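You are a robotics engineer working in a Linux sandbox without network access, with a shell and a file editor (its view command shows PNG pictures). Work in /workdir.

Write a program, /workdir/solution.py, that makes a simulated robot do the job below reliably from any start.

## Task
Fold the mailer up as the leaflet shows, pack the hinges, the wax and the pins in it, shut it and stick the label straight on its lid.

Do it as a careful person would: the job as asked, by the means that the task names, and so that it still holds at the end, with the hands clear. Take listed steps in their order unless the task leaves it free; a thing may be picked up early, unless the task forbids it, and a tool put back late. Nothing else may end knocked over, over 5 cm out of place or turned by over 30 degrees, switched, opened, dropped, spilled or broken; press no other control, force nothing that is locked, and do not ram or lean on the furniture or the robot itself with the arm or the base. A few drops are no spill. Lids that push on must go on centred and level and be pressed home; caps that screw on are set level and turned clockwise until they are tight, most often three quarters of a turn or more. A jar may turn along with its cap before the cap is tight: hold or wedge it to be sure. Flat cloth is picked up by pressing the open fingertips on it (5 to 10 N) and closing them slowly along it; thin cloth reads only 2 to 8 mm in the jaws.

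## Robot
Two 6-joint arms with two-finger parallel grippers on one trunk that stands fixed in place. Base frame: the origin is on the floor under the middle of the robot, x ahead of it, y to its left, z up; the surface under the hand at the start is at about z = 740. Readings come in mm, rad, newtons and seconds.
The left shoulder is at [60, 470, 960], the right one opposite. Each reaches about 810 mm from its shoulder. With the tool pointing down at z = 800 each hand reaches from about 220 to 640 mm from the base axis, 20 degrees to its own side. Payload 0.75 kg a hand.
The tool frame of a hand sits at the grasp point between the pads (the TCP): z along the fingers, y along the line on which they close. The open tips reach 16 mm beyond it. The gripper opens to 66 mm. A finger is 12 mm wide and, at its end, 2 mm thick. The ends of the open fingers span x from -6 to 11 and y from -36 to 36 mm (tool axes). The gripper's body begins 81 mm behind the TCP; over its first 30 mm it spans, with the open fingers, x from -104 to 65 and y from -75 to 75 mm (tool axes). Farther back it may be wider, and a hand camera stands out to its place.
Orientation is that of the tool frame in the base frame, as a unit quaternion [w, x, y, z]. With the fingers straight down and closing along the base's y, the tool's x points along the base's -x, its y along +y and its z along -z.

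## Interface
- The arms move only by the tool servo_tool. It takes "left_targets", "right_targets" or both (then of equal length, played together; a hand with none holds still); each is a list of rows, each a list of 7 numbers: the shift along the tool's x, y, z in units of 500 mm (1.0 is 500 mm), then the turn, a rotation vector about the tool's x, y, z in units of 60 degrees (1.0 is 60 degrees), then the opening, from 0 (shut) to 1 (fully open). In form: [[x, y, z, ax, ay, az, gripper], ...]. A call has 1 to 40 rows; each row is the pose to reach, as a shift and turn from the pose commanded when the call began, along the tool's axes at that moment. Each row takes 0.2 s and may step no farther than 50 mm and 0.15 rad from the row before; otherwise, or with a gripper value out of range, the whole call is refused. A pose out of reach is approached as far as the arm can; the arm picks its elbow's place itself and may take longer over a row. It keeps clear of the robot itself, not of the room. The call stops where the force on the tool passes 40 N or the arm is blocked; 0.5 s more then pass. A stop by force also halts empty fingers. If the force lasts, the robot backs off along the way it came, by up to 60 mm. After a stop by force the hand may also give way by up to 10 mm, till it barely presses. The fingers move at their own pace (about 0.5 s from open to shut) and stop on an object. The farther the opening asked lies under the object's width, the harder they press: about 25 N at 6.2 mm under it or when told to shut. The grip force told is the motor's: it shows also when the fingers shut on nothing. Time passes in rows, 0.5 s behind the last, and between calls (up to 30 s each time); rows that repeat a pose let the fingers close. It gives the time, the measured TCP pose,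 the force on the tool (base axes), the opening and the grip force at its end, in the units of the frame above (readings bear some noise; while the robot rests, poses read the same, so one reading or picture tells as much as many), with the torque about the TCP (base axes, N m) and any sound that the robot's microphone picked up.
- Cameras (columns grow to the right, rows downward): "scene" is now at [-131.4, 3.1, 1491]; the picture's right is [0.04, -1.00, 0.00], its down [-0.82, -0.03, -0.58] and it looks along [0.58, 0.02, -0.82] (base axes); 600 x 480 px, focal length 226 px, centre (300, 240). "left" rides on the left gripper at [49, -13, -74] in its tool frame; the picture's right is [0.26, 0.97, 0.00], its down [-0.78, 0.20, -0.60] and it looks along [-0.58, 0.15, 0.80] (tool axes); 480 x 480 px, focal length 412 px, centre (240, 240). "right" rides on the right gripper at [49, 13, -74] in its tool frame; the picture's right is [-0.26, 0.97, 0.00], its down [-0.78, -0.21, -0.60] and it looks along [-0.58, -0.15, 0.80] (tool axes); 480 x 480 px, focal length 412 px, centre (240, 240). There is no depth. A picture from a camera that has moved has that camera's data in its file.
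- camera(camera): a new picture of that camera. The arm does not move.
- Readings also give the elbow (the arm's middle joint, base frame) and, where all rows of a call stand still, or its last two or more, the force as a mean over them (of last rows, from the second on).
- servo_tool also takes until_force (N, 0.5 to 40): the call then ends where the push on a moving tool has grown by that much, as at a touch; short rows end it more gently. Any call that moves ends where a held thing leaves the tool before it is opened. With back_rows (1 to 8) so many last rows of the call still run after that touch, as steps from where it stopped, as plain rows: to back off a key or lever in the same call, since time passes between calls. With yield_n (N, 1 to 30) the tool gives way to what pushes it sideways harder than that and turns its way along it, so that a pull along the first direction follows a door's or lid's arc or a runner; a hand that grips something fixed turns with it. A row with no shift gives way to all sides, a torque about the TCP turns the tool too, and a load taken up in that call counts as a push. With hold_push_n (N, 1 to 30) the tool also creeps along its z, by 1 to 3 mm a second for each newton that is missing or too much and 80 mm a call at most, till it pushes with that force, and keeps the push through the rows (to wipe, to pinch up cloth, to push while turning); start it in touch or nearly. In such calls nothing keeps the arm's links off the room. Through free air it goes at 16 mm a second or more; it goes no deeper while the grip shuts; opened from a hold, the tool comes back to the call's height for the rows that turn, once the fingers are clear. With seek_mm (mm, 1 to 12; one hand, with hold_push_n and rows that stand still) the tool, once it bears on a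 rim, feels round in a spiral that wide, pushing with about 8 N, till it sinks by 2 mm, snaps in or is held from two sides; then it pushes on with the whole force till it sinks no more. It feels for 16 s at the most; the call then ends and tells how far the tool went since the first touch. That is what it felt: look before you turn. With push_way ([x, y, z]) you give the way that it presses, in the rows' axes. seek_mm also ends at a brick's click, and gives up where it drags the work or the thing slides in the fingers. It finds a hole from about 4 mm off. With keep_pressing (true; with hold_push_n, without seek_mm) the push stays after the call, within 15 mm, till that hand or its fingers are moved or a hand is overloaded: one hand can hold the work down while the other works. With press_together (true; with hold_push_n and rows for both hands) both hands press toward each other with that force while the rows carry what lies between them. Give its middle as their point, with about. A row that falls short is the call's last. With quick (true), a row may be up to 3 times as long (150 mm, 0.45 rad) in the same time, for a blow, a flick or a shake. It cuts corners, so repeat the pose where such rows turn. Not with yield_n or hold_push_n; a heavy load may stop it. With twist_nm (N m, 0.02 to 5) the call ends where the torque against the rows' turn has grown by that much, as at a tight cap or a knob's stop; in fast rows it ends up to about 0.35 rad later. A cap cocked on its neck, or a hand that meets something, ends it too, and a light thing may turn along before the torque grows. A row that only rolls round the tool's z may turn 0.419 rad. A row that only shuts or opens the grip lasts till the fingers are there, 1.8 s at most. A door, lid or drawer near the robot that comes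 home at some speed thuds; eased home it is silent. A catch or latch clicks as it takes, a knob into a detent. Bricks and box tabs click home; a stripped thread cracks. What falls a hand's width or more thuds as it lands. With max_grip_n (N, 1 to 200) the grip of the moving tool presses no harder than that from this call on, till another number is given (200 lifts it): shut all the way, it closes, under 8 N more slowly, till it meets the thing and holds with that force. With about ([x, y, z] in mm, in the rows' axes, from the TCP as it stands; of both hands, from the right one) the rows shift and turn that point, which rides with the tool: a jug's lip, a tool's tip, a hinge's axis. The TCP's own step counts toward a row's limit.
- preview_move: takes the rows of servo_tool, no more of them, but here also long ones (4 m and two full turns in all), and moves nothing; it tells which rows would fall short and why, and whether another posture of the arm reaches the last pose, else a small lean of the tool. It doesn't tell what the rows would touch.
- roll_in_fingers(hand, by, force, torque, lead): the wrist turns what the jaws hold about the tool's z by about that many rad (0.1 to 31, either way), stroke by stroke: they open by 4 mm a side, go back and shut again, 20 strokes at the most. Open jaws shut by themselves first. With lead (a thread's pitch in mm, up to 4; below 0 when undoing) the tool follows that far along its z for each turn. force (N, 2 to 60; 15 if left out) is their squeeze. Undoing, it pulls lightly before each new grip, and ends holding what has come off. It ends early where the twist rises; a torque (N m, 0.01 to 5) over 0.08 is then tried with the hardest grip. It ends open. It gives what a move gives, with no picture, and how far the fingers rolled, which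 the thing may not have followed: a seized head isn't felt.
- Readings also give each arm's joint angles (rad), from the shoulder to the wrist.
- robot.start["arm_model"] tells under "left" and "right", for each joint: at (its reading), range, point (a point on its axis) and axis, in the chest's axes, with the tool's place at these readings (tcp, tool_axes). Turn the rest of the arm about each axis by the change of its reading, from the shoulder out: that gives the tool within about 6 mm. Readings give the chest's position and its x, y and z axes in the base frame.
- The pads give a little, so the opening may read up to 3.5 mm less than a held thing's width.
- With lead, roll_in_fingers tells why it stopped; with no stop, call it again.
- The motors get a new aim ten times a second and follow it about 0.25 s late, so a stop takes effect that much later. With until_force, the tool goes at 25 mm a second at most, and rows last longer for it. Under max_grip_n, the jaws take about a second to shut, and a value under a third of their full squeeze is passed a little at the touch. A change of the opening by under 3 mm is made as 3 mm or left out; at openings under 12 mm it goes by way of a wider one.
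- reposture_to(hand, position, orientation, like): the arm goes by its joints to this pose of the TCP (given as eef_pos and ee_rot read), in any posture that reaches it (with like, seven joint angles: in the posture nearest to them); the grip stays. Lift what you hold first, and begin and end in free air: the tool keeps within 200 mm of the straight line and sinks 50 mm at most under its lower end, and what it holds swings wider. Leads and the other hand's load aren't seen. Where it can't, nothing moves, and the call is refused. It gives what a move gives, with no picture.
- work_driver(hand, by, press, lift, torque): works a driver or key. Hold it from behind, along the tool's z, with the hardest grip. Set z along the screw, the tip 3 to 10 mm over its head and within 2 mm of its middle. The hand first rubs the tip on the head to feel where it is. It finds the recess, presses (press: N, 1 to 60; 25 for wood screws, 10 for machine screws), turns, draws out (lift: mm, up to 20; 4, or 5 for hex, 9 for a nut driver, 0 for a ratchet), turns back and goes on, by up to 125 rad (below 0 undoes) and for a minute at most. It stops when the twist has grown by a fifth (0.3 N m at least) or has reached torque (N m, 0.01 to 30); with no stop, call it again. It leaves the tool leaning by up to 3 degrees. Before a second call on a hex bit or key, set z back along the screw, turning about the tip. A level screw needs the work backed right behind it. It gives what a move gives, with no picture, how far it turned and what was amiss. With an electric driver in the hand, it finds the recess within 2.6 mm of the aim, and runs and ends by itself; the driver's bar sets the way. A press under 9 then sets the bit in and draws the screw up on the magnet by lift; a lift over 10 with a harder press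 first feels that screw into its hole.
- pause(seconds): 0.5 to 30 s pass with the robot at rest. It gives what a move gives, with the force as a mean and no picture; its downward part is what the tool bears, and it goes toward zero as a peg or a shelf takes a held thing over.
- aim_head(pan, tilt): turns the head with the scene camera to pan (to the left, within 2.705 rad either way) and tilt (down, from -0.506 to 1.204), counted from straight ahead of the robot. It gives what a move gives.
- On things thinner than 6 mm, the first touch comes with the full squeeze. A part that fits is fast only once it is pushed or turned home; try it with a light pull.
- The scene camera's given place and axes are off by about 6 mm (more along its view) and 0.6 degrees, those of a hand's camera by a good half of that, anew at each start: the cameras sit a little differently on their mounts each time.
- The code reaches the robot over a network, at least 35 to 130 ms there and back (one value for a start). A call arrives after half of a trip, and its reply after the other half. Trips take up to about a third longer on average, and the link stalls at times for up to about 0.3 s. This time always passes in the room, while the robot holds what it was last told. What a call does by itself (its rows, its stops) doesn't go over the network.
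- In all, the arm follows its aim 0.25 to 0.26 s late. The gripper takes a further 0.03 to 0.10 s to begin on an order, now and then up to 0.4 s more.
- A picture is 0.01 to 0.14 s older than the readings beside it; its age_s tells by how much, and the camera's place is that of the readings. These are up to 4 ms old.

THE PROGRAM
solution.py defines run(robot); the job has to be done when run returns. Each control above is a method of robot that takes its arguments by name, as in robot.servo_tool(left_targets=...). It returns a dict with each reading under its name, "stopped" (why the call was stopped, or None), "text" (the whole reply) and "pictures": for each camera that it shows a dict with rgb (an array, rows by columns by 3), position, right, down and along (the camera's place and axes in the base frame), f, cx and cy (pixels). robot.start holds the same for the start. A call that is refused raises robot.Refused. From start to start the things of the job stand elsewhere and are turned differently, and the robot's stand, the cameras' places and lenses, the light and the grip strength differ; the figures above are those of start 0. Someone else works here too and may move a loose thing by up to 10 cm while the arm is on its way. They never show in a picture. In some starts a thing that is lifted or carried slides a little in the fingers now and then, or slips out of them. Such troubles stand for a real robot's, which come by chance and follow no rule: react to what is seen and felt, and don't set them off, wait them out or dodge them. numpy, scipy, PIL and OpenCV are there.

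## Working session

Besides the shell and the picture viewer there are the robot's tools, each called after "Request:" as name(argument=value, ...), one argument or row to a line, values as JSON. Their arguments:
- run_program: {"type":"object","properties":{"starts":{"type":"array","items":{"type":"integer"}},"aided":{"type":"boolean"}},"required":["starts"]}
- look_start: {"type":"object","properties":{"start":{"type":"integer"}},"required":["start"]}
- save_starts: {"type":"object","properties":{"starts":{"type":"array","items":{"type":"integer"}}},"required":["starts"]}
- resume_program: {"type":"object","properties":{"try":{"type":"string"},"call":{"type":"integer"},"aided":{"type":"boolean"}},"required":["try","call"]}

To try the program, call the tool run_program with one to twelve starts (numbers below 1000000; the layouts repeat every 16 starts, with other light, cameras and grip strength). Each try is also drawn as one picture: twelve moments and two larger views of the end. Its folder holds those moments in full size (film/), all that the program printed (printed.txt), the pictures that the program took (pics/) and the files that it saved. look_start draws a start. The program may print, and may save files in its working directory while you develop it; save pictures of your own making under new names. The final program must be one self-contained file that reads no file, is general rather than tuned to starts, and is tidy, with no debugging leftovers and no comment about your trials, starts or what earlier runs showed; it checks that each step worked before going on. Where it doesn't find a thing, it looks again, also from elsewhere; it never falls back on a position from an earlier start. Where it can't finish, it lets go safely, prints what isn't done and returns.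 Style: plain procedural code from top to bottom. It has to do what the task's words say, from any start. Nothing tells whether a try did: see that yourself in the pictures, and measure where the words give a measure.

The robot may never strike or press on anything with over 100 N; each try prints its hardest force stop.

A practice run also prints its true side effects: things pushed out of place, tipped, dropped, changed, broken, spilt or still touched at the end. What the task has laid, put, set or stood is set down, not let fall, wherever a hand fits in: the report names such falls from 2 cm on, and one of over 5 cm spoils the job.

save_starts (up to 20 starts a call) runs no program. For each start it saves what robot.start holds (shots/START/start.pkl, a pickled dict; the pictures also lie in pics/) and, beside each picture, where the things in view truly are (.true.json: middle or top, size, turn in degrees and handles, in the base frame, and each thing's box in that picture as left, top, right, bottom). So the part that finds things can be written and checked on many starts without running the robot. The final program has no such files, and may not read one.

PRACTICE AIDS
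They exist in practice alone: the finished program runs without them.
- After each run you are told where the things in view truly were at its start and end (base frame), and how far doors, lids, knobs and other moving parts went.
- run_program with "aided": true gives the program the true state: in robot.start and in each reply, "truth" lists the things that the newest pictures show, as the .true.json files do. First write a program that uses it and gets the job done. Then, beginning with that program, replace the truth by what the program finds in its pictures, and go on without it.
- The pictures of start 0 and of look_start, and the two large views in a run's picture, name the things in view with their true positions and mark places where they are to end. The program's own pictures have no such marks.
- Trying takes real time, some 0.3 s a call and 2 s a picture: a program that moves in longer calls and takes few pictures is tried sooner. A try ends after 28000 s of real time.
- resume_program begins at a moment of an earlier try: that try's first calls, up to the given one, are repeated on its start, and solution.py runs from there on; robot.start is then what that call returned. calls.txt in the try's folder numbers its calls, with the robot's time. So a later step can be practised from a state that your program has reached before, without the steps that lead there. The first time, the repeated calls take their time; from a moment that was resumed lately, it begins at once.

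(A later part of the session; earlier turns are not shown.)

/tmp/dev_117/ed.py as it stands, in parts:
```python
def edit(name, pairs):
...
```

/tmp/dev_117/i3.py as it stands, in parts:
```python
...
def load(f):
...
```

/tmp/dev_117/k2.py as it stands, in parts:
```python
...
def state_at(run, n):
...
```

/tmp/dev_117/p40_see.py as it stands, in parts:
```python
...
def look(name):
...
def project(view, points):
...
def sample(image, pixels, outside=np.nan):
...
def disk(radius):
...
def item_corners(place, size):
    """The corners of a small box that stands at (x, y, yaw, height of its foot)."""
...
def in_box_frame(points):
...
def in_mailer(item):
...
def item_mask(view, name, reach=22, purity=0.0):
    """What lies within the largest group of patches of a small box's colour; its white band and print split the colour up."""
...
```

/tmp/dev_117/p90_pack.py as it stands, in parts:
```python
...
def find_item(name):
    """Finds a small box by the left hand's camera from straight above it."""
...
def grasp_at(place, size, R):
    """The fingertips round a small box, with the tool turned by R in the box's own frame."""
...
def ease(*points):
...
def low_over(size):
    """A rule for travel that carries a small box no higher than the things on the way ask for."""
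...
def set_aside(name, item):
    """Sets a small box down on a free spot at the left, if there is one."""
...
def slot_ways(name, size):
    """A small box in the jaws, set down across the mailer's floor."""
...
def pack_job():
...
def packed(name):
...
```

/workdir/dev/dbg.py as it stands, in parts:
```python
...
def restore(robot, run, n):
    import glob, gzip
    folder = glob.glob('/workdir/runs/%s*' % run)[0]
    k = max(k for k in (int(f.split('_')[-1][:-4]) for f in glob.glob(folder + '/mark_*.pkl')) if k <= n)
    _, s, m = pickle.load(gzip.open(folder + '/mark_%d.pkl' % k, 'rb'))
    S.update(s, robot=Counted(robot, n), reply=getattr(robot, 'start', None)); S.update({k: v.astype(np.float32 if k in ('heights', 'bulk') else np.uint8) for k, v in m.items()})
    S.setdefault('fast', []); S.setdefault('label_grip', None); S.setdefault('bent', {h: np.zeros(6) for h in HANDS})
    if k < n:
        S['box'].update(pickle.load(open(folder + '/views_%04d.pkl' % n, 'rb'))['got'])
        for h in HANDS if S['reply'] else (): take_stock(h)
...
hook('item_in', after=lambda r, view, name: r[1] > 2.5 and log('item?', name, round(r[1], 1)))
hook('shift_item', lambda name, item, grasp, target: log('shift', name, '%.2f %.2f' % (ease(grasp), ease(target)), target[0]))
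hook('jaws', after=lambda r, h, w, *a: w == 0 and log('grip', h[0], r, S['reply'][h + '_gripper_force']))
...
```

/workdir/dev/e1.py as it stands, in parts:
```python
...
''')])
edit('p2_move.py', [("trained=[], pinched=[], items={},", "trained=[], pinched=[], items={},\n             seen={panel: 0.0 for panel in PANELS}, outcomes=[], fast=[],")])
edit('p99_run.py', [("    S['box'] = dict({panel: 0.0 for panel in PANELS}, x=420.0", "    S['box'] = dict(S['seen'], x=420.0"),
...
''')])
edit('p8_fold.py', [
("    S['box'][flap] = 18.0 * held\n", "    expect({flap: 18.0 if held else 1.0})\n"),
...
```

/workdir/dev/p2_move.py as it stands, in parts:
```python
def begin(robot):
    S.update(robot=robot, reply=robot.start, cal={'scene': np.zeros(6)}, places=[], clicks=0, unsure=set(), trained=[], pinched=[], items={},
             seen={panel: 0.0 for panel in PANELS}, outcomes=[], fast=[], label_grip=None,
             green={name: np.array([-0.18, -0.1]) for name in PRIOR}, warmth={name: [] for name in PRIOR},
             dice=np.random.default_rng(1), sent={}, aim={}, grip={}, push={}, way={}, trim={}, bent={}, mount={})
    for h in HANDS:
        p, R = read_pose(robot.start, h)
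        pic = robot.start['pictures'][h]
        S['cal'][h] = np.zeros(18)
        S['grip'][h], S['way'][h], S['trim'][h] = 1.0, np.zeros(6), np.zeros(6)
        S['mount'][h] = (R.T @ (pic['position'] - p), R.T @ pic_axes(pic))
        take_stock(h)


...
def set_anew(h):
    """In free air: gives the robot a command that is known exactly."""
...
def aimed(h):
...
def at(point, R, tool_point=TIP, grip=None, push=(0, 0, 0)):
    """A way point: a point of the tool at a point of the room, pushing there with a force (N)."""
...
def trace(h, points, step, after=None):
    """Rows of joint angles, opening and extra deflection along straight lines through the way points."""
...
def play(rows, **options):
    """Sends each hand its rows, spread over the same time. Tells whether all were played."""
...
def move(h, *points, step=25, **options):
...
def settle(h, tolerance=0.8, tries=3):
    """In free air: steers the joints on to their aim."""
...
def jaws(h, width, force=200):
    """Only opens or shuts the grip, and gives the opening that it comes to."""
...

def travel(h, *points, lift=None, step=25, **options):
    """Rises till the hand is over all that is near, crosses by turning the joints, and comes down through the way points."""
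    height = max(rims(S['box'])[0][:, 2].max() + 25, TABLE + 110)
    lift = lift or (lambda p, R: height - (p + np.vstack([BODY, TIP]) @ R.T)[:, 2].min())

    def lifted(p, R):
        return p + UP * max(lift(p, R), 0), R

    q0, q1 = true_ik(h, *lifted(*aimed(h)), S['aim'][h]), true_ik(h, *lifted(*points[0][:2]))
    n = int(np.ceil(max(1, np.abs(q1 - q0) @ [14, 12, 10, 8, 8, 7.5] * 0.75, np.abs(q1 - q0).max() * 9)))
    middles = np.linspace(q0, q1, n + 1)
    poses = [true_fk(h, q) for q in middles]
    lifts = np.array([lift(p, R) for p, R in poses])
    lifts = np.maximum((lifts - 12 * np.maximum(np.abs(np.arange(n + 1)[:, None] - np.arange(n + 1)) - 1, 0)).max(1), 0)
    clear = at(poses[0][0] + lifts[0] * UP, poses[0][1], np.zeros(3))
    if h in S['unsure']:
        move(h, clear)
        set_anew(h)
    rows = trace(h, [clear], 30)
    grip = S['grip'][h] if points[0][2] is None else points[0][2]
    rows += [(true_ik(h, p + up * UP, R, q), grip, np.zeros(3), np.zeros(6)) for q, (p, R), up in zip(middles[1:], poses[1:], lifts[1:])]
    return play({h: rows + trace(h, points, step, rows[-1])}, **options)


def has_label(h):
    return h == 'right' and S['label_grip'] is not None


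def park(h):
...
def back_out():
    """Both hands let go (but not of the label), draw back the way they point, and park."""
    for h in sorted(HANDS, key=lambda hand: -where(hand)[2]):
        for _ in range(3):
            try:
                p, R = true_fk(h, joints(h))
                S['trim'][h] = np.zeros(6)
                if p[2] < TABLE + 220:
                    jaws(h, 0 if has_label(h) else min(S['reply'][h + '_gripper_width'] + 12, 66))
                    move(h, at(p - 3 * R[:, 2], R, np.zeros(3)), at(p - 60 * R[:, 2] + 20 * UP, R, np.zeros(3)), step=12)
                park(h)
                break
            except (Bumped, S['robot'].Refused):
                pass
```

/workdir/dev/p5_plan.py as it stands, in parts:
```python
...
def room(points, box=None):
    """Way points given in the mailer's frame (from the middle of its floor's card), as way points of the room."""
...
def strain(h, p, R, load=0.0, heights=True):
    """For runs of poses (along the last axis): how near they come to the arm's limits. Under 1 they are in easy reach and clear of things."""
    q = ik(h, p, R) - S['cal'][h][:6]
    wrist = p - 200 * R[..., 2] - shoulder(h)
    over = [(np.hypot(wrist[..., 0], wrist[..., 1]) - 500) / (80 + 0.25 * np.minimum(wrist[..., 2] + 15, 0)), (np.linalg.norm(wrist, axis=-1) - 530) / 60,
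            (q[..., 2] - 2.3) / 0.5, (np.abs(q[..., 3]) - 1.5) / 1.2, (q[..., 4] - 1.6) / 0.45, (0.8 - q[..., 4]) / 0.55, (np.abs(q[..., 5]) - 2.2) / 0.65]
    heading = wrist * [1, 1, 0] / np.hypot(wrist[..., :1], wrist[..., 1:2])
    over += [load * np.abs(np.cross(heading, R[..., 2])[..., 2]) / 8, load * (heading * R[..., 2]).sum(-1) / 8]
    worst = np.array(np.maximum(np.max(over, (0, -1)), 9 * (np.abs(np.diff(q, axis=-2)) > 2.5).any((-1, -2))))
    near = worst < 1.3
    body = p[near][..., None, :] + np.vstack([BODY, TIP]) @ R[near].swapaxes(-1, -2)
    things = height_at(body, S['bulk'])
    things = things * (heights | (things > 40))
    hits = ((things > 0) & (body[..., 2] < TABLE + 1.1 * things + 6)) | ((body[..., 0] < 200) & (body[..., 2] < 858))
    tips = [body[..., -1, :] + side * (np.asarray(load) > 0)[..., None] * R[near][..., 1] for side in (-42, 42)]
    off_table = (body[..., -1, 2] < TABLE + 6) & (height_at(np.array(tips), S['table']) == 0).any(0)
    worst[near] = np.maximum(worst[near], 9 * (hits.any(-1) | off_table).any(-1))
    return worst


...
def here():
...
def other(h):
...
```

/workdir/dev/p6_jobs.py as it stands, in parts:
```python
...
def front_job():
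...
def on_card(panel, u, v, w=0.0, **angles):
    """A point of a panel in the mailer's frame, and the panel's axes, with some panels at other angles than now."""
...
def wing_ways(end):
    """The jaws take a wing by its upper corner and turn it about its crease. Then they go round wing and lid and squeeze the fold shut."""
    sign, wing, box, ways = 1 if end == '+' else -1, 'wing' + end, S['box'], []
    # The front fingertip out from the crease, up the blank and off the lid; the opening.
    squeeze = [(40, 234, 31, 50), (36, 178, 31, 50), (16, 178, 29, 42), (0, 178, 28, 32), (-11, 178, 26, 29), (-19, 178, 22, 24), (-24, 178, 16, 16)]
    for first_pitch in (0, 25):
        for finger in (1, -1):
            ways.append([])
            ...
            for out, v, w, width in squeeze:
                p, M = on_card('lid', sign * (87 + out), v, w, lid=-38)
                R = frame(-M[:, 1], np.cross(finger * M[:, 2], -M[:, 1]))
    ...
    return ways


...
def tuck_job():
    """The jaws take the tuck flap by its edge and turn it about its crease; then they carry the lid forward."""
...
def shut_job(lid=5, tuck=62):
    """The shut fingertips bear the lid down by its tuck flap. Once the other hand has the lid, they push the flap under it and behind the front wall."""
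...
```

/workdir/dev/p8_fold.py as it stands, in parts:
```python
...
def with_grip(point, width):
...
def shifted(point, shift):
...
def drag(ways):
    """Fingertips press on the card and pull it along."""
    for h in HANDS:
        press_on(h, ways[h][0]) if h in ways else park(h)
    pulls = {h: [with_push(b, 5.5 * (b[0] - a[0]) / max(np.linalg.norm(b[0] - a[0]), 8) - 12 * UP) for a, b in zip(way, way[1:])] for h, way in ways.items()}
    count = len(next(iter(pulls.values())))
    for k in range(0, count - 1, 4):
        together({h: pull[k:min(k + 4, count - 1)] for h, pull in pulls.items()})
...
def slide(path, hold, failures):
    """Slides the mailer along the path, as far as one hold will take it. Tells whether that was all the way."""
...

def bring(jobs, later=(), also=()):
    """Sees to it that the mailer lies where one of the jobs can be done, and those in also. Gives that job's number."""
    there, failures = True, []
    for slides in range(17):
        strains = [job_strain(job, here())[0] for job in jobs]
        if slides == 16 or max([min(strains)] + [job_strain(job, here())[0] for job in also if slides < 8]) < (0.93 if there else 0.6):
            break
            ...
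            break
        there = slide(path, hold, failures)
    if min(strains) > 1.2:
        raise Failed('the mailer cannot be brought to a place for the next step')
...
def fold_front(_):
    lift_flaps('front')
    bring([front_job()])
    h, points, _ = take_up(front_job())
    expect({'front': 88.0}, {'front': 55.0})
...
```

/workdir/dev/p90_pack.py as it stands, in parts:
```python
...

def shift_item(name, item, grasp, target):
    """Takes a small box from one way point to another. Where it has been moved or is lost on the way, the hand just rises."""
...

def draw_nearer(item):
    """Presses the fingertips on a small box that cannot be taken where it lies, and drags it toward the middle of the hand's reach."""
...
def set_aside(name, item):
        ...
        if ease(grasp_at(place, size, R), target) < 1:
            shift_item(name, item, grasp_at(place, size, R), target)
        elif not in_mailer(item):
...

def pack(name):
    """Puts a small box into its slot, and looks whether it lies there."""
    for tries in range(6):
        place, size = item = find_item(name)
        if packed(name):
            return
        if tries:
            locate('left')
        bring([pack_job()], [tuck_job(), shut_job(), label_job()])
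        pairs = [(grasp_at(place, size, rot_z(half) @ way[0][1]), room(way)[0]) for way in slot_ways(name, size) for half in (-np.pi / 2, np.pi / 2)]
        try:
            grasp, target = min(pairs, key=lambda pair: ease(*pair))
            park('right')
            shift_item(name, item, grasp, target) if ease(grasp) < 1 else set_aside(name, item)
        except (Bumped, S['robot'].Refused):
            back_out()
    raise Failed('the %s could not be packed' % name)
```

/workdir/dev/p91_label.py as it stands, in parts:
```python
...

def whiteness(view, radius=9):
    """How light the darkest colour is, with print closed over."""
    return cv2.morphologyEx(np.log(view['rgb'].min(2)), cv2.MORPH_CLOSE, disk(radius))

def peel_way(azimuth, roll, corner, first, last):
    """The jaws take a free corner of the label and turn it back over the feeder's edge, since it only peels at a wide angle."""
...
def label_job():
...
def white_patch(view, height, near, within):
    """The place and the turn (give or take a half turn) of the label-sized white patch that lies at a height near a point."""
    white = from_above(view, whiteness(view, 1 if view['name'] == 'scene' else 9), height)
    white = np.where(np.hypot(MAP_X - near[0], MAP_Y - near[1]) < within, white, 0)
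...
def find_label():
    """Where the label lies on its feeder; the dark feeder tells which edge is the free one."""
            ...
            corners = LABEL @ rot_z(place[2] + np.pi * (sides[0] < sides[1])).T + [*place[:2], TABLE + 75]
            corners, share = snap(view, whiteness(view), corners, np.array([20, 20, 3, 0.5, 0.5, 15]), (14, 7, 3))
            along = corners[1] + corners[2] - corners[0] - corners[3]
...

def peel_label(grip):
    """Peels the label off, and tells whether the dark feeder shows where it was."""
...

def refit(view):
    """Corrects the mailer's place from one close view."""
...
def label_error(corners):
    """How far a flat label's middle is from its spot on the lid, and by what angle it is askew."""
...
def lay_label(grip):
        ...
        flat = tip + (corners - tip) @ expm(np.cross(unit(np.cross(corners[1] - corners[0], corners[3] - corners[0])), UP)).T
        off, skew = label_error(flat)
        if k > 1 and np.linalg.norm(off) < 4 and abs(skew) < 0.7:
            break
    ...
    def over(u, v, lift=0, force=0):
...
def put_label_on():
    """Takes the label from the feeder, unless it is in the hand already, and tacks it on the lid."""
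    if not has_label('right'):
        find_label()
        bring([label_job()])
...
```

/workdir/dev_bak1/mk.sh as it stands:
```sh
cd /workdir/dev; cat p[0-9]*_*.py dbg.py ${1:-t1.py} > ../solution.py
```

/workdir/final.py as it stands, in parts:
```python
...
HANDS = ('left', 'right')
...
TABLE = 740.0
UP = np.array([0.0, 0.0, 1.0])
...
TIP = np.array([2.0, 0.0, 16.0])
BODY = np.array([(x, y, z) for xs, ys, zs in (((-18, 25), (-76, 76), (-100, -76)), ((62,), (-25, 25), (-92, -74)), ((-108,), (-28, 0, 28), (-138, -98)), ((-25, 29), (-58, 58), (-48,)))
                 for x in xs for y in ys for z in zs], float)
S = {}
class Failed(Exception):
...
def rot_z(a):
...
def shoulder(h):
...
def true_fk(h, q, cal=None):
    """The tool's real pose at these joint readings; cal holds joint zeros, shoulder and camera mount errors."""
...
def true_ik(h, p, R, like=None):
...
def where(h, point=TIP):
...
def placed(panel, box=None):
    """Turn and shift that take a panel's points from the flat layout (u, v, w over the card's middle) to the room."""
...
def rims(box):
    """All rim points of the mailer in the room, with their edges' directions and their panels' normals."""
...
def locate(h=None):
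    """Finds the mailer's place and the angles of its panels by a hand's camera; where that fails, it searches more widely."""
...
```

```bash
cd /workdir/dev; sed -n 1,60p p40_see.py | grep -n "level\|def " ; python - <<'P'
from ed import edit
edit('p5_plan.py', [("""    hits = ((things > 0) & (body[..., 2] < TABLE + 1.1 * things + 6)) | ((body[..., 0] < 200) & (body[..., 2] < 858))
""", """    hits = ((things > 0) & (body[..., 2] < TABLE + 1.1 * things + 6)) | ((body[..., 0] < 200) & (body[..., 2] < 858))
    hits[..., 0] |= ((wrist[near] + shoulder(h))[..., ::2] < [215, 886]).all(-1)
""")])
edit('p2_move.py', [
(("def travel(h", "def has_label"), '''def crossing(h, start, end, lift, like=None):
    """The poses from one pose to another as the joints turn evenly, each lifted as much as a rule asks; and the angles without the lift."""
    q0, q1 = (true_ik(h, p + UP * max(lift(p, R), 0), R, q) for (p, R, *_), q in ((start, like), (end, None)))
    n = int(np.ceil(max(1, np.abs(q1 - q0) @ [14, 12, 10, 8, 8, 7.5] * 0.75, np.abs(q1 - q0).max() * 9)))
    middles = np.linspace(q0, q1, n + 1)
    p, R = map(np.array, zip(*[true_fk(h, q) for q in middles]))
    lifts = list(map(lift, p, R)) - 12.0 * np.maximum(np.abs(np.arange(n + 1)[:, None] - np.arange(n + 1)) - 1, 0)
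    return p + np.maximum(lifts.max(1), 0)[:, None] * UP, R, middles


def travel(h, *points, lift=None, step=25, **options):
    """Rises till the hand is over all that is near, crosses by turning the joints, and comes down through the way points."""
    height = max(rims(S['box'])[0][:, 2].max() + 25, TABLE + 110)
    lift = lift or (lambda p, R: height - (p + np.vstack([BODY, TIP]) @ R.T)[:, 2].min())
    first, *poses = zip(*crossing(h, aimed(h), points[0], lift, S['aim'][h]))
    clear = at(*first[:2], np.zeros(3))
    if h in S['unsure']:
        move(h, clear)
        set_anew(h)
    grip = S['grip'][h] if points[0][2] is None else points[0][2]
    rows = trace(h, [clear], 30) + [(true_ik(h, *pose), grip, np.zeros(3), np.zeros(6)) for pose in poses]
    return play({h: rows + trace(h, points, step, rows[-1])}, **options)


'''),
("outcomes=[], fast=[], label_grip=None,", "outcomes=[], fast=[], label_grip=None, bumped=False,"),
("""    for h in sorted(HANDS, key=lambda hand: -where(hand)[2]):
""", """    S['bumped'] = True
    for h in sorted(HANDS, key=lambda hand: -where(hand)[2]):
""")])
edit('p8_fold.py', [
('''def bring(jobs, later=(), also=()):
    """Sees to it that the mailer lies where one of the jobs can be done, and those in also. Gives that job's number."""
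    there, failures = True, []
''', '''def bring(jobs, later=(), also=(), limit=0.93):
    """Sees to it that the mailer lies where one of the jobs can be done, and those in also; after a bump, with more ease. Gives that job's number."""
    limit, failures = 0.6 if S['bumped'] else limit, []
'''),
("< (0.93 if there else 0.6):", "< limit:"),
("        there = slide(path, hold, failures)\n", "        limit = 0.93 if slide(path, hold, failures) else 0.6\n    S['bumped'] = False\n"),
("    bring([front_job()])\n", "    bring([front_job()], limit=0.7)\n")])
edit('p6_jobs.py', [
("squeeze = [(40, 234, 31, 50), (36, 178, 31, 50), (16, 178, 29, 42), (0, 178, 28, 32), (-11, 178, 26, 29), (-19, 178, 22, 24), (-24, 178, 16, 16)]",
 "squeeze = [(40, 234, 33, 56), (36, 178, 33, 56), (16, 178, 32, 48), (0, 178, 31, 37), (-12, 178, 28, 32), (-20, 178, 23, 25), (-25, 178, 16, 16)]"),
("p, M = on_card('lid', sign * (87 + out), v, w, lid=-38)", "p, M = on_card('lid', sign * (87 + out), v, w, lid=(box['lid'] - 38) / 2)")])
edit('p90_pack.py', [
(("def shift_item", "def draw_nearer"), '''def lowest_stops(size, grasp, target):
    """Stops on the way to a slot that keep a small box low: it goes round the raised lid, not over it, and comes in over the front wall."""
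    u, v, _ = placed('floor')[0].T
    slot, lift = in_box_frame(target[0] + target[1] @ TIP)[0], low_over(size)
    fronts = [shifted(target, 68 * UP - back * v) for back in (120, 90, 60, 0)]
    corners = [shifted(target, (side - slot) * u + along * v + 40 * UP) for side in (-220, -170, 170, 220) for along in (-120, -50, 20)]

    def price(stops):
        legs = [crossing('left', a, b, lift)[:2] for a, b in zip([grasp] + stops, stops)]
        return sum((np.maximum(p[:, 2] - target[0][2], 45) ** 3).sum() * (1 + 99 * (strain('left', p, R, heights=False) > 1)) for p, R in legs)

    return min([[front] for front in fronts] + [[corner, front] for corner in corners for front in fronts[:3]], key=price)


def shift_item(name, item, grasp, stops, target):
    """Takes a small box by some stops to a way point, and tells whether it set it down there. Where it has been moved or is lost, the hand just rises."""
    h, size = 'left', item[1]

    def held():
        return abs(S['reply'][h + '_gripper_width'] - size[1]) < 6

    travel(h, shifted(grasp, 45 * UP))
    settle(h)
    view, top = look(h), item_corners(*item)[:4]
    inside = project(view, np.vstack([top.mean(0), 0.6 * top.mean(0) + 0.4 * top]))
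    if np.nanmean(sample(item_mask(view, name, 50).astype(np.float32), inside)) < 0.7:
        return False
    move(h, grasp, step=10)
    settle(h)
    jaws(h, 0, 18)
    for stop in stops:
        if held():
            travel(h, with_grip(stop, 0), lift=low_over(size))
    for height, step in ((stops[-1][0][2] - target[0][2], 20), (28, 9), (0, 7)):
        settle(h)
        if held():
            move(h, with_grip(shifted(target, height * UP), 0), step=step)
    set_down, S['items'][name] = held(), (np.r_[where(h)[:2], item[0][2] + np.arctan2(*(aimed(h)[1] @ grasp[1].T)[1::-1, 0]), 0], size)
    jaws(h, size[1] + 5)
    move(h, at(where(h) + 75 * UP, aimed(h)[1]), step=10)
    return set_down


'''),
("shift_item(name, item, grasp_at(place, size, R), target)", "shift_item(name, item, grasp_at(place, size, R), [shifted(target, 40 * UP)], target)"),
(("def pack(name)", None), '''def pack(name):
    """Puts a small box into its slot, and looks whether it lies there. One that has slipped from the fingers is taken up again."""
    set_down = False
    for tries in range(8):
        place, size = item = find_item(name)
        if packed(name) and (set_down or tries > 5):
            return
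        if tries:
            locate('left')
        bring([pack_job()], [tuck_job(), shut_job(), label_job()])
        pairs = [(grasp_at(place, size, rot_z(half) @ way[0][1]), room(way)[0]) for way in slot_ways(name, size) for half in (-np.pi / 2, np.pi / 2)]
        grasp, target = min(pairs, key=lambda pair: ease(*pair))
        stops = [shifted(target, 30 * UP)] if in_mailer(item) else lowest_stops(size, grasp, target)
        try:
            park('right')
            set_down = shift_item(name, item, grasp, stops, target) if ease(grasp) < 1 else set_aside(name, item)
        except (Bumped, S['robot'].Refused):
            set_down = False
            back_out()
    raise Failed('the %s could not be packed' % name)
''')])
edit('p91_label.py', [
(("def peel_label", "def refit"), '''def on_feeder(view):
    """Whether the label's white still hides the dark feeder."""
    bed = np.array([(u, v, 75) for u in range(-30, 31, 10) for v in (5, 15, 25)]) @ rot_z(S['label'][2]).T + [*S['label'][:2], TABLE]
    return np.mean(sample(whiteness(view), project(view, bed), 0) > np.log(view['level'])) > 0.5


def peel_label(grip):
    """Peels the label off, and tells whether it has left the feeder."""
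    h, (_, first, last), feeder = 'right', S['label_grips'][grip], dict(zip(('x', 'y', 'yaw'), S['label']))
    points = room(peel_way(*grip, first, last), feeder)
    park(other(h))
    travel(h, with_grip(points[0], 40))
    settle(h)
    move(h, with_grip(points[1], 40), step=6)
    settle(h)
    jaws(h, 0)
    move(h, *points[2:], step=5)
    return not on_feeder(look(h))


'''),
('''def whiteness(view, radius=9):
    """How light the darkest colour is, with print closed over."""
    return cv2.morphologyEx(np.log(view['rgb'].min(2)), cv2.MORPH_CLOSE, disk(radius))''', '''def whiteness(view):
    """How light the darkest colour is, with print closed over."""
    return cv2.morphologyEx(np.log(view['rgb'].min(2)), cv2.MORPH_CLOSE, disk(1 if view['name'] == 'scene' else 9))'''),
("whiteness(view, 1 if view['name'] == 'scene' else 9)", "whiteness(view)"),
("        off, skew = label_error(flat)\n", "        # Tacking draws the label a little toward the hand that holds it.\n        off, skew = label_error(flat - 3 * placed('floor')[0][:, 1])\n"),
("""    if not has_label('right'):
        find_label()""", """    for h in HANDS:
        park(h)
    if not has_label('right') or on_feeder(look('scene')):
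        S['label_grip'] = None
        find_label()""")])
edit('dbg.py', [("lambda name, item, grasp, target: log('shift', name, '%.2f %.2f' % (ease(grasp), ease(target)), target[0])", "lambda name, item, grasp, stops, target: log('shift', name, '%.2f %.2f' % (ease(grasp), ease(target)), target[0], *[in_box_frame(s[0]).round() for s in stops])"),
("S.setdefault('fast', []);", "S.setdefault('fast', []); S.setdefault('bumped', False);")])
P
sh mk.sh; cd ..; cat > dev/l4.py <<'P'
exec(open('/workdir/dev/k2.py').read().split("if __name__")[0])
def log(*a): pass
for f in sorted(glob.glob('/workdir/runs/119_*/log.txt')):
    run = f.split('/')[-2]; L = open(f).read().split('\n'); out = []
    for l in L:
        if ' PACK ' in l:
            n, name = int(l.split()[0]), l.split()[2]
            if name == 'wax': continue
            state_at(run, n); place, size = item = S['items'][name]; t0 = time.time()
            pairs = [(grasp_at(place, size, rot_z(half) @ way[0][1]), room(way)[0]) for way in slot_ways(name, size) for half in (-np.pi / 2, np.pi / 2)]
            grasp, target = min(pairs, key=lambda pair: ease(*pair)); stops = lowest_stops(size, grasp, target); lift = low_over(size)
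            z = np.concatenate([crossing('left', a, b, lift)[0][:, 2] for a, b in zip([grasp] + stops, stops)]) - target[0][2]
            z0 = crossing('left', grasp, shifted(target, 62 * UP), lift)[0][:, 2] - target[0][2]
            worst = max(strain('left', *crossing('left', a, b, lift)[:2], heights=False) for a, b in zip([grasp] + stops, stops))
            print(run, name, (here()[0] * [1, 1, 57.3]).round(), 'old n%d max %.0f' % (len(z0), z0.max()), 'new n%d max %.0f n>75 %d' % (len(z), z.max(), (z > 75).sum()), *[in_box_frame(s[0])[:2].round() for s in stops], '%.2f' % worst, '%.1fs' % (time.time() - t0))
# the feeder check from the scene camera
for run in sorted(glob.glob('/workdir/runs/119_*')):
    L = open(run + '/log.txt').read().split('\n'); n = [int(l.split()[0]) for l in L if 'STICK_LABEL' in l]
    if not n: continue
    m = [int(l.split()[0]) for l in L if 'PRESS_LABEL' in l or 'TACK_LABEL' in l][-1]; state_at(run.split('/')[-1], m)
    pics = sorted(glob.glob(run + '/pics/*scene.png'), key=lambda f: int(f.split('/')[-1].split('_')[0]))
    print(run[-7:], ''.join('01'[int(on_feeder(load(f)))] for f in pics[:3] + pics[-30:]))
P
python dev/l4.py
```

```text
5:def camera_pose(view, cal):
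13:def look(name):
20:def prepared(view):
27:    above, view['level'] = from_above(view, tint)[near], np.median(light[near]) if near.any() else 130
39:def project(view, points):
44:def sample(image, pixels, outside=np.nan):
48:def seen_from(view, box):
54:def card_mask(view, box):
119_start44 hinges [363.  56. -60.] old n42 max 205 new n56 max 70 n>75 0 [-220.  -55.] [-45. -95.] 0.00 0.2s
119_start44 pins [363.  56. -60.] old n27 max 251 new n71 max 146 n>75 32 [-220.   15.] [  46. -125.] 0.91 0.2s
119_start45 hinges [ 394.    5. -134.] old n39 max 301 new n32 max 68 n>75 0 [-170. -122.] [ -45. -122.] 0.66 0.2s
119_start45 pins [ 394.    5. -134.] old n42 max 209 new n36 max 68 n>75 0 [  46. -125.] 0.57 0.2s
119_start46 hinges [ 348.   -4. -182.] old n38 max 202 new n32 max 68 n>75 0 [ -45. -125.] 0.04 0.2s
119_start46 pins [ 348.   -4. -182.] old n48 max 155 new n39 max 68 n>75 0 [  46. -123.] 0.06 0.2s
119_start47 hinges [364.  54. -60.] old n25 max 212 new n41 max 70 n>75 0 [-220.  -55.] [-45. -95.] 0.00 0.2s
119_start47 pins [364.  54. -60.] old n41 max 250 new n57 max 71 n>75 0 [-220.  -55.] [  46. -125.] 0.93 0.2s
119_start48 hinges [364.  55. -60.] old n28 max 213 new n47 max 71 n>75 0 [-220.  -53.] [-45. -93.] 0.12 0.2s
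119_start48 pins [364.  55. -60.] old n42 max 218 new n52 max 71 n>75 0 [-220.  -55.] [  46. -125.] 0.92 0.2s
119_start49 hinges [349.  52. -53.] old n32 max 210 new n39 max 117 n>75 15 [-170.  -53.] [-45. -93.] 0.00 0.2s
119_start49 pins [349.  53. -53.] old n44 max 203 new n45 max 111 n>75 8 [-170.  -50.] [ 46. -90.] 0.79 0.2s
119_start54 hinges [363.  56. -60.] old n28 max 209 new n47 max 71 n>75 0 [-220.  -53.] [-45. -93.] 0.20 0.2s
119_start54 pins [362.  57. -60.] old n45 max 208 new n52 max 71 n>75 0 [-220.  -53.] [ 46. -93.] 0.74 0.2s
119_start57 hinges [330.  52. -13.] old n47 max 217 new n47 max 217 n>75 33 [-45.  -5.] 0.38 0.2s
119_start57 pins [331.  51. -12.] old n53 max 204 new n65 max 203 n>75 43 [-170.   20.] [ 46. -60.] 0.92 0.2s
119_start58 hinges [410. 112. 143.] old n33 max 317 new n69 max 193 n>75 23 [ 220. -123.] [ -45. -123.] 0.93 0.2s
119_start58 pins [410. 112. 143.] old n30 max 155 new n24 max 68 n>75 0 [  46. -123.] 0.00 0.2s
119_start59 hinges [ 360.   20. -127.] old n34 max 152 new n42 max 70 n>75 0 [ -45. -125.] 0.56 0.2s
119_start59 pins [ 360.   20. -127.] old n21 max 316 new n58 max 221 n>75 26 [-220. -122.] [  46. -122.] 0.80 0.2s
start44 111111111111111100000000000000000
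start45 111111111111111100000000000000000
start46 011000011111111100000000000000000
start47 111111111111111111111111111111111
start48 011111111111111100000000000000000
start49 111111111111111100000000000000000
start54 111111100000000100000000000000000
start57 111110000000011000000000000000000
start58 111111111111111100000000000000000
start59 111111111111111100000000000000000
```

```bash
cd /workdir; ls dev; cat dev/mk.sh; wc dev/p*.py; cat dev/p90_pack.py
```

```text
base0.py
c1.py
c2.py
c3.pkl
c3.py
c4.py
c5.py
c6.py
c7.py
c8.py
c9.py
cal1.py
cals.pkl
clr.py
crop.py
dbg.py
e1.py
ed.py
err0.py
err1.py
err2.py
est.py
ev.pkl
ev.py
f1.py
f2.py
f3.py
f4.py
f5.py
f6.py
f7.py
fit0.py
fits.pkl
g.sh
geo.py
hd.sh
i1.py
i2.py
i3.py
i4.py
i5.py
j1.py
j2.py
j3.py
j4.py
j5.py
j6.py
j7.py
j8.py
j9.py
k1.py
k2.py
k3.py
k4.py
kin.py
l1.py
l2.py
l3.py
l4.py
lg.sh
mark_123.pkl
mk.sh
mont.py
off.py
old_p3.txt
p1_kin.py
p2_move.py
p3_model.py
p40_see.py
p45_shape.py
p5_plan.py
p6_jobs.py
p7_look.py
p8_fold.py
p90_pack.py
p91_label.py
p99_run.py
pn.py
q1.py
q2.py
q3.py
q4.py
rl.py
s1.txt
s2.txt
sim.py
sm.py
stiff.py
t0.py
t1.py
t2.py
t3.py
top.py
v1.py
v2.py
v3.py
v4.py
v5.py
v6.py
v7.py
v8.py
vw.py
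why.py
cd /workdir/dev; for f in p1_kin p2_move p3_model p40_see p45_shape p5_plan p6_jobs p7_look p8_fold p90_pack p91_label p99_run; do python - $f <<'P'
import sys; print(open(sys.argv[1] + '.py').read().strip('\n') + '\n\n')
P
done | sed -e :a -e '/^\n*$/{$d;N;ba' -e '}' > ../final.py
if [ "$1" = final ]; then cp ../final.py ../solution.py; else cat ../final.py dbg.py ${1:-t1.py} > ../solution.py; fi
   147    802   4907 dev/p1_kin.py
   199   1243   9076 dev/p2_move.py
    75    607   3973 dev/p3_model.py
   281   1888  14752 dev/p40_see.py
   150   1328   9500 dev/p45_shape.py
   152   1282   8941 dev/p5_plan.py
   279   2656  16884 dev/p6_jobs.py
   126    925   6805 dev/p7_look.py
   386   2190  16663 dev/p8_fold.py
   166   1053   7758 dev/p90_pack.py
   267   1701  12522 dev/p91_label.py
    37    177   1682 dev/p99_run.py
    14    142    975 dev/pn.py
  2279  15994 114438 total


SLOTS = {'wax': 0, 'hinges': -45, 'pins': 46}


def item_searches(name):
    """Where to look for a small box: where it was last, where the scene camera shows its colour, in the mailer, then all over."""
    if name in S['items']:
        yield S['items'][name][0][:2]
    for h in HANDS:
        park(h)
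    yield from item_spots(look('scene'), name)
    yield here()[0, :2]
    yield from (np.array([x, y]) for y in (430, 580, 280, 130) for x in (320, 450, 580))


def find_item(name):
    """Finds a small box by the left hand's camera from straight above it."""
    park('right')
    for target in item_searches(name):
        for _ in range(3):
            item, miss = item_in(look_down('left', np.r_[target, TABLE + 20], 260), name)
            if item is None:
                break
            if miss < 3.2 + 3 * in_mailer(item) and np.linalg.norm(item[0][:2] - target) < 45:
                S['items'][name] = item
                return item
            target = item[0][:2]
    raise Failed('the %s cannot be found' % name)


def grasp_at(place, size, R):
    """The fingertips round a small box, with the tool turned by R in the box's own frame."""
    return at([*place[:2], TABLE + place[3] + size[2] - 12], rot_z(place[2]) @ R, grip=(size[1] + 18) / 66)


def ease(*points):
    return max(strain('left', np.array([p, p + 70 * UP]), np.array([R, R]), heights=False) for p, R, *_ in points)


def low_over(size):
    """A rule for travel that carries a small box no higher than the things on the way ask for."""
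    heights, points = S['heights'].copy(), rims(S['box'])[0]
    column, row = np.round(cells(points)).astype(int).T
    np.maximum.at(heights, (row, column), points[:, 2] - TABLE)
    heights = cv2.dilate(np.maximum(heights, 26), disk(10))
    parts = np.vstack([BODY, [(x, y, 30 + size[2] - 26) for x in (-40, 0, 40) for y in (-20, 20)]])
    return lambda p, R: (TABLE + 16 + height_at(p + parts @ R.T, heights) - (p + parts @ R.T)[:, 2]).max()


def lowest_stops(size, grasp, target):
    """Stops on the way to a slot that keep a small box low: it goes round the raised lid, not over it, and comes in over the front wall."""
    u, v, _ = placed('floor')[0].T
    slot, lift = in_box_frame(target[0] + target[1] @ TIP)[0], low_over(size)
    fronts = [shifted(target, 68 * UP - back * v) for back in (120, 90, 60, 0)]
    corners = [shifted(target, (side - slot) * u + along * v + 40 * UP) for side in (-220, -170, 170, 220) for along in (-120, -50, 20)]

    def price(stops):
        legs = [crossing('left', a, b, lift)[:2] for a, b in zip([grasp] + stops, stops)]
        return sum((np.maximum(p[:, 2] - target[0][2], 45) ** 3).sum() * (1 + 99 * (strain('left', p, R, heights=False) > 1)) for p, R in legs)

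    return min([[front] for front in fronts] + [[corner, front] for corner in corners for front in fronts[:3]], key=price)


def shift_item(name, item, grasp, stops, target):
    """Takes a small box by some stops to a way point, and tells whether it set it down there. Where it has been moved or is lost, the hand just rises."""
    h, size = 'left', item[1]

    def held():
        return abs(S['reply'][h + '_gripper_width'] - size[1]) < 6

    travel(h, shifted(grasp, 45 * UP))
    settle(h)
    view, top = look(h), item_corners(*item)[:4]
    inside = project(view, np.vstack([top.mean(0), 0.6 * top.mean(0) + 0.4 * top]))
    if np.nanmean(sample(item_mask(view, name, 50).astype(np.float32), inside)) < 0.7:
        return False
    move(h, grasp, step=10)
    settle(h)
    jaws(h, 0, 18)
    for stop in stops:
        if held():
            travel(h, with_grip(stop, 0), lift=low_over(size))
    for height, step in ((stops[-1][0][2] - target[0][2], 20), (28, 9), (0, 7)):
        settle(h)
        if held():
            move(h, with_grip(shifted(target, height * UP), 0), step=step)
    set_down, S['items'][name] = held(), (np.r_[where(h)[:2], item[0][2] + np.arctan2(*(aimed(h)[1] @ grasp[1].T)[1::-1, 0]), 0], size)
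    jaws(h, size[1] + 5)
    move(h, at(where(h) + 75 * UP, aimed(h)[1]), step=10)
    return set_down


def draw_nearer(item):
    """Presses the fingertips on a small box that cannot be taken where it lies, and drags it toward the middle of the hand's reach."""
    top = item_corners(*item)[:4].mean(0)
    x, y, _ = shoulder('left') - top
    R = lean(np.degrees(np.arctan2(y, x)), np.interp(np.hypot(x, y), (400, 620), (85, 52)), 180)
    drag({'left': [at(top + k * np.sign(np.hypot(x, y) - 400) * unit([x, y, 0]), R, np.array([6.0, 0, 16]), 0) for k in range(0, 91, 15)]})
    lift_off('left')


def set_aside(name, item):
    """Sets a small box down on a free spot at the left, if there is one."""
    for h in HANDS:
        park(h)
    map_things(look('scene'))
    reach, (place, size) = np.hypot(MAP_X - 60, MAP_Y - 470), item
    free = (cv2.erode(S['free'] * S['table'], disk(15)) > 0) & (reach > 270) & (reach < 520) & (MAP_Y > 480)
    if free.any():
        k = np.where(free, np.minimum(MAP_Y, 640) - 0.4 * np.abs(MAP_X - 400), -np.inf).argmax()
        turns = [(rot_z(half) @ turn([0, 1, 0], pitch) @ DOWN, abs(pitch) / 100) for half in (0, np.pi) for pitch in (0, -15, 15, -30, 30)]
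        R, _ = min(turns, key=lambda option: max(ease(grasp_at(place, size, option[0])), 0.5) + option[1])
        targets = [(grasp_at((MAP_X.flat[k], MAP_Y.flat[k], yaw, 0), size, R), abs(np.sin(yaw)) / 2) for yaw in np.radians(range(0, 360, 15))]
        target, _ = min(targets, key=lambda option: max(ease(option[0]), 0.6) + option[1] + 9 * (ease(option[0]) > 0.95))
        if ease(grasp_at(place, size, R), target) < 1:
            shift_item(name, item, grasp_at(place, size, R), [shifted(target, 40 * UP)], target)
        elif not in_mailer(item):
            draw_nearer(item)


def clear_table():
    """Sets the small boxes that lie near the blank farther left, so that it has room to turn."""
    for name in ITEMS:
        find_item(name)
    for name in sorted(ITEMS, key=lambda name: -S['items'][name][0][1]):
        for _ in range(3):
            if S['items'][name][0][1] < 470:
                set_aside(name, S['items'][name])
                find_item(name)


def slot_ways(name, size):
    """A small box in the jaws, set down across the mailer's floor."""
    return [[at([SLOTS[name], 2, size[2] - 10], lean(-90, elevation, roll), grip=0)] for elevation, roll in ((90, 0), (80, 0), (70, 0), (70, 180))]


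def pack_job():
    return [[sum(ways, []) for ways in zip(*[slot_ways(name, ITEMS[name]) for name in SLOTS])], 'left']


def packed(name):
    corners = in_box_frame(item_corners(*S['items'][name]))
    return abs(corners[:, 0].mean() - SLOTS[name]) < 10 and np.abs(corners[:, 1]).max() < 55


def pack(name):
    """Puts a small box into its slot, and looks whether it lies there. One that has slipped from the fingers is taken up again."""
    set_down = False
    for tries in range(8):
        place, size = item = find_item(name)
        if packed(name) and (set_down or tries > 5):
            return
        if tries:
            locate('left')
        bring([pack_job()], [tuck_job(), shut_job(), label_job()])
        pairs = [(grasp_at(place, size, rot_z(half) @ way[0][1]), room(way)[0]) for way in slot_ways(name, size) for half in (-np.pi / 2, np.pi / 2)]
        grasp, target = min(pairs, key=lambda pair: ease(*pair))
        stops = [shifted(target, 30 * UP)] if in_mailer(item) else lowest_stops(size, grasp, target)
        try:
            park('right')
            set_down = shift_item(name, item, grasp, stops, target) if ease(grasp) < 1 else set_aside(name, item)
        except (Bumped, S['robot'].Refused):
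            set_down = False
            back_out()
    raise Failed('the %s could not be packed' % name)
```

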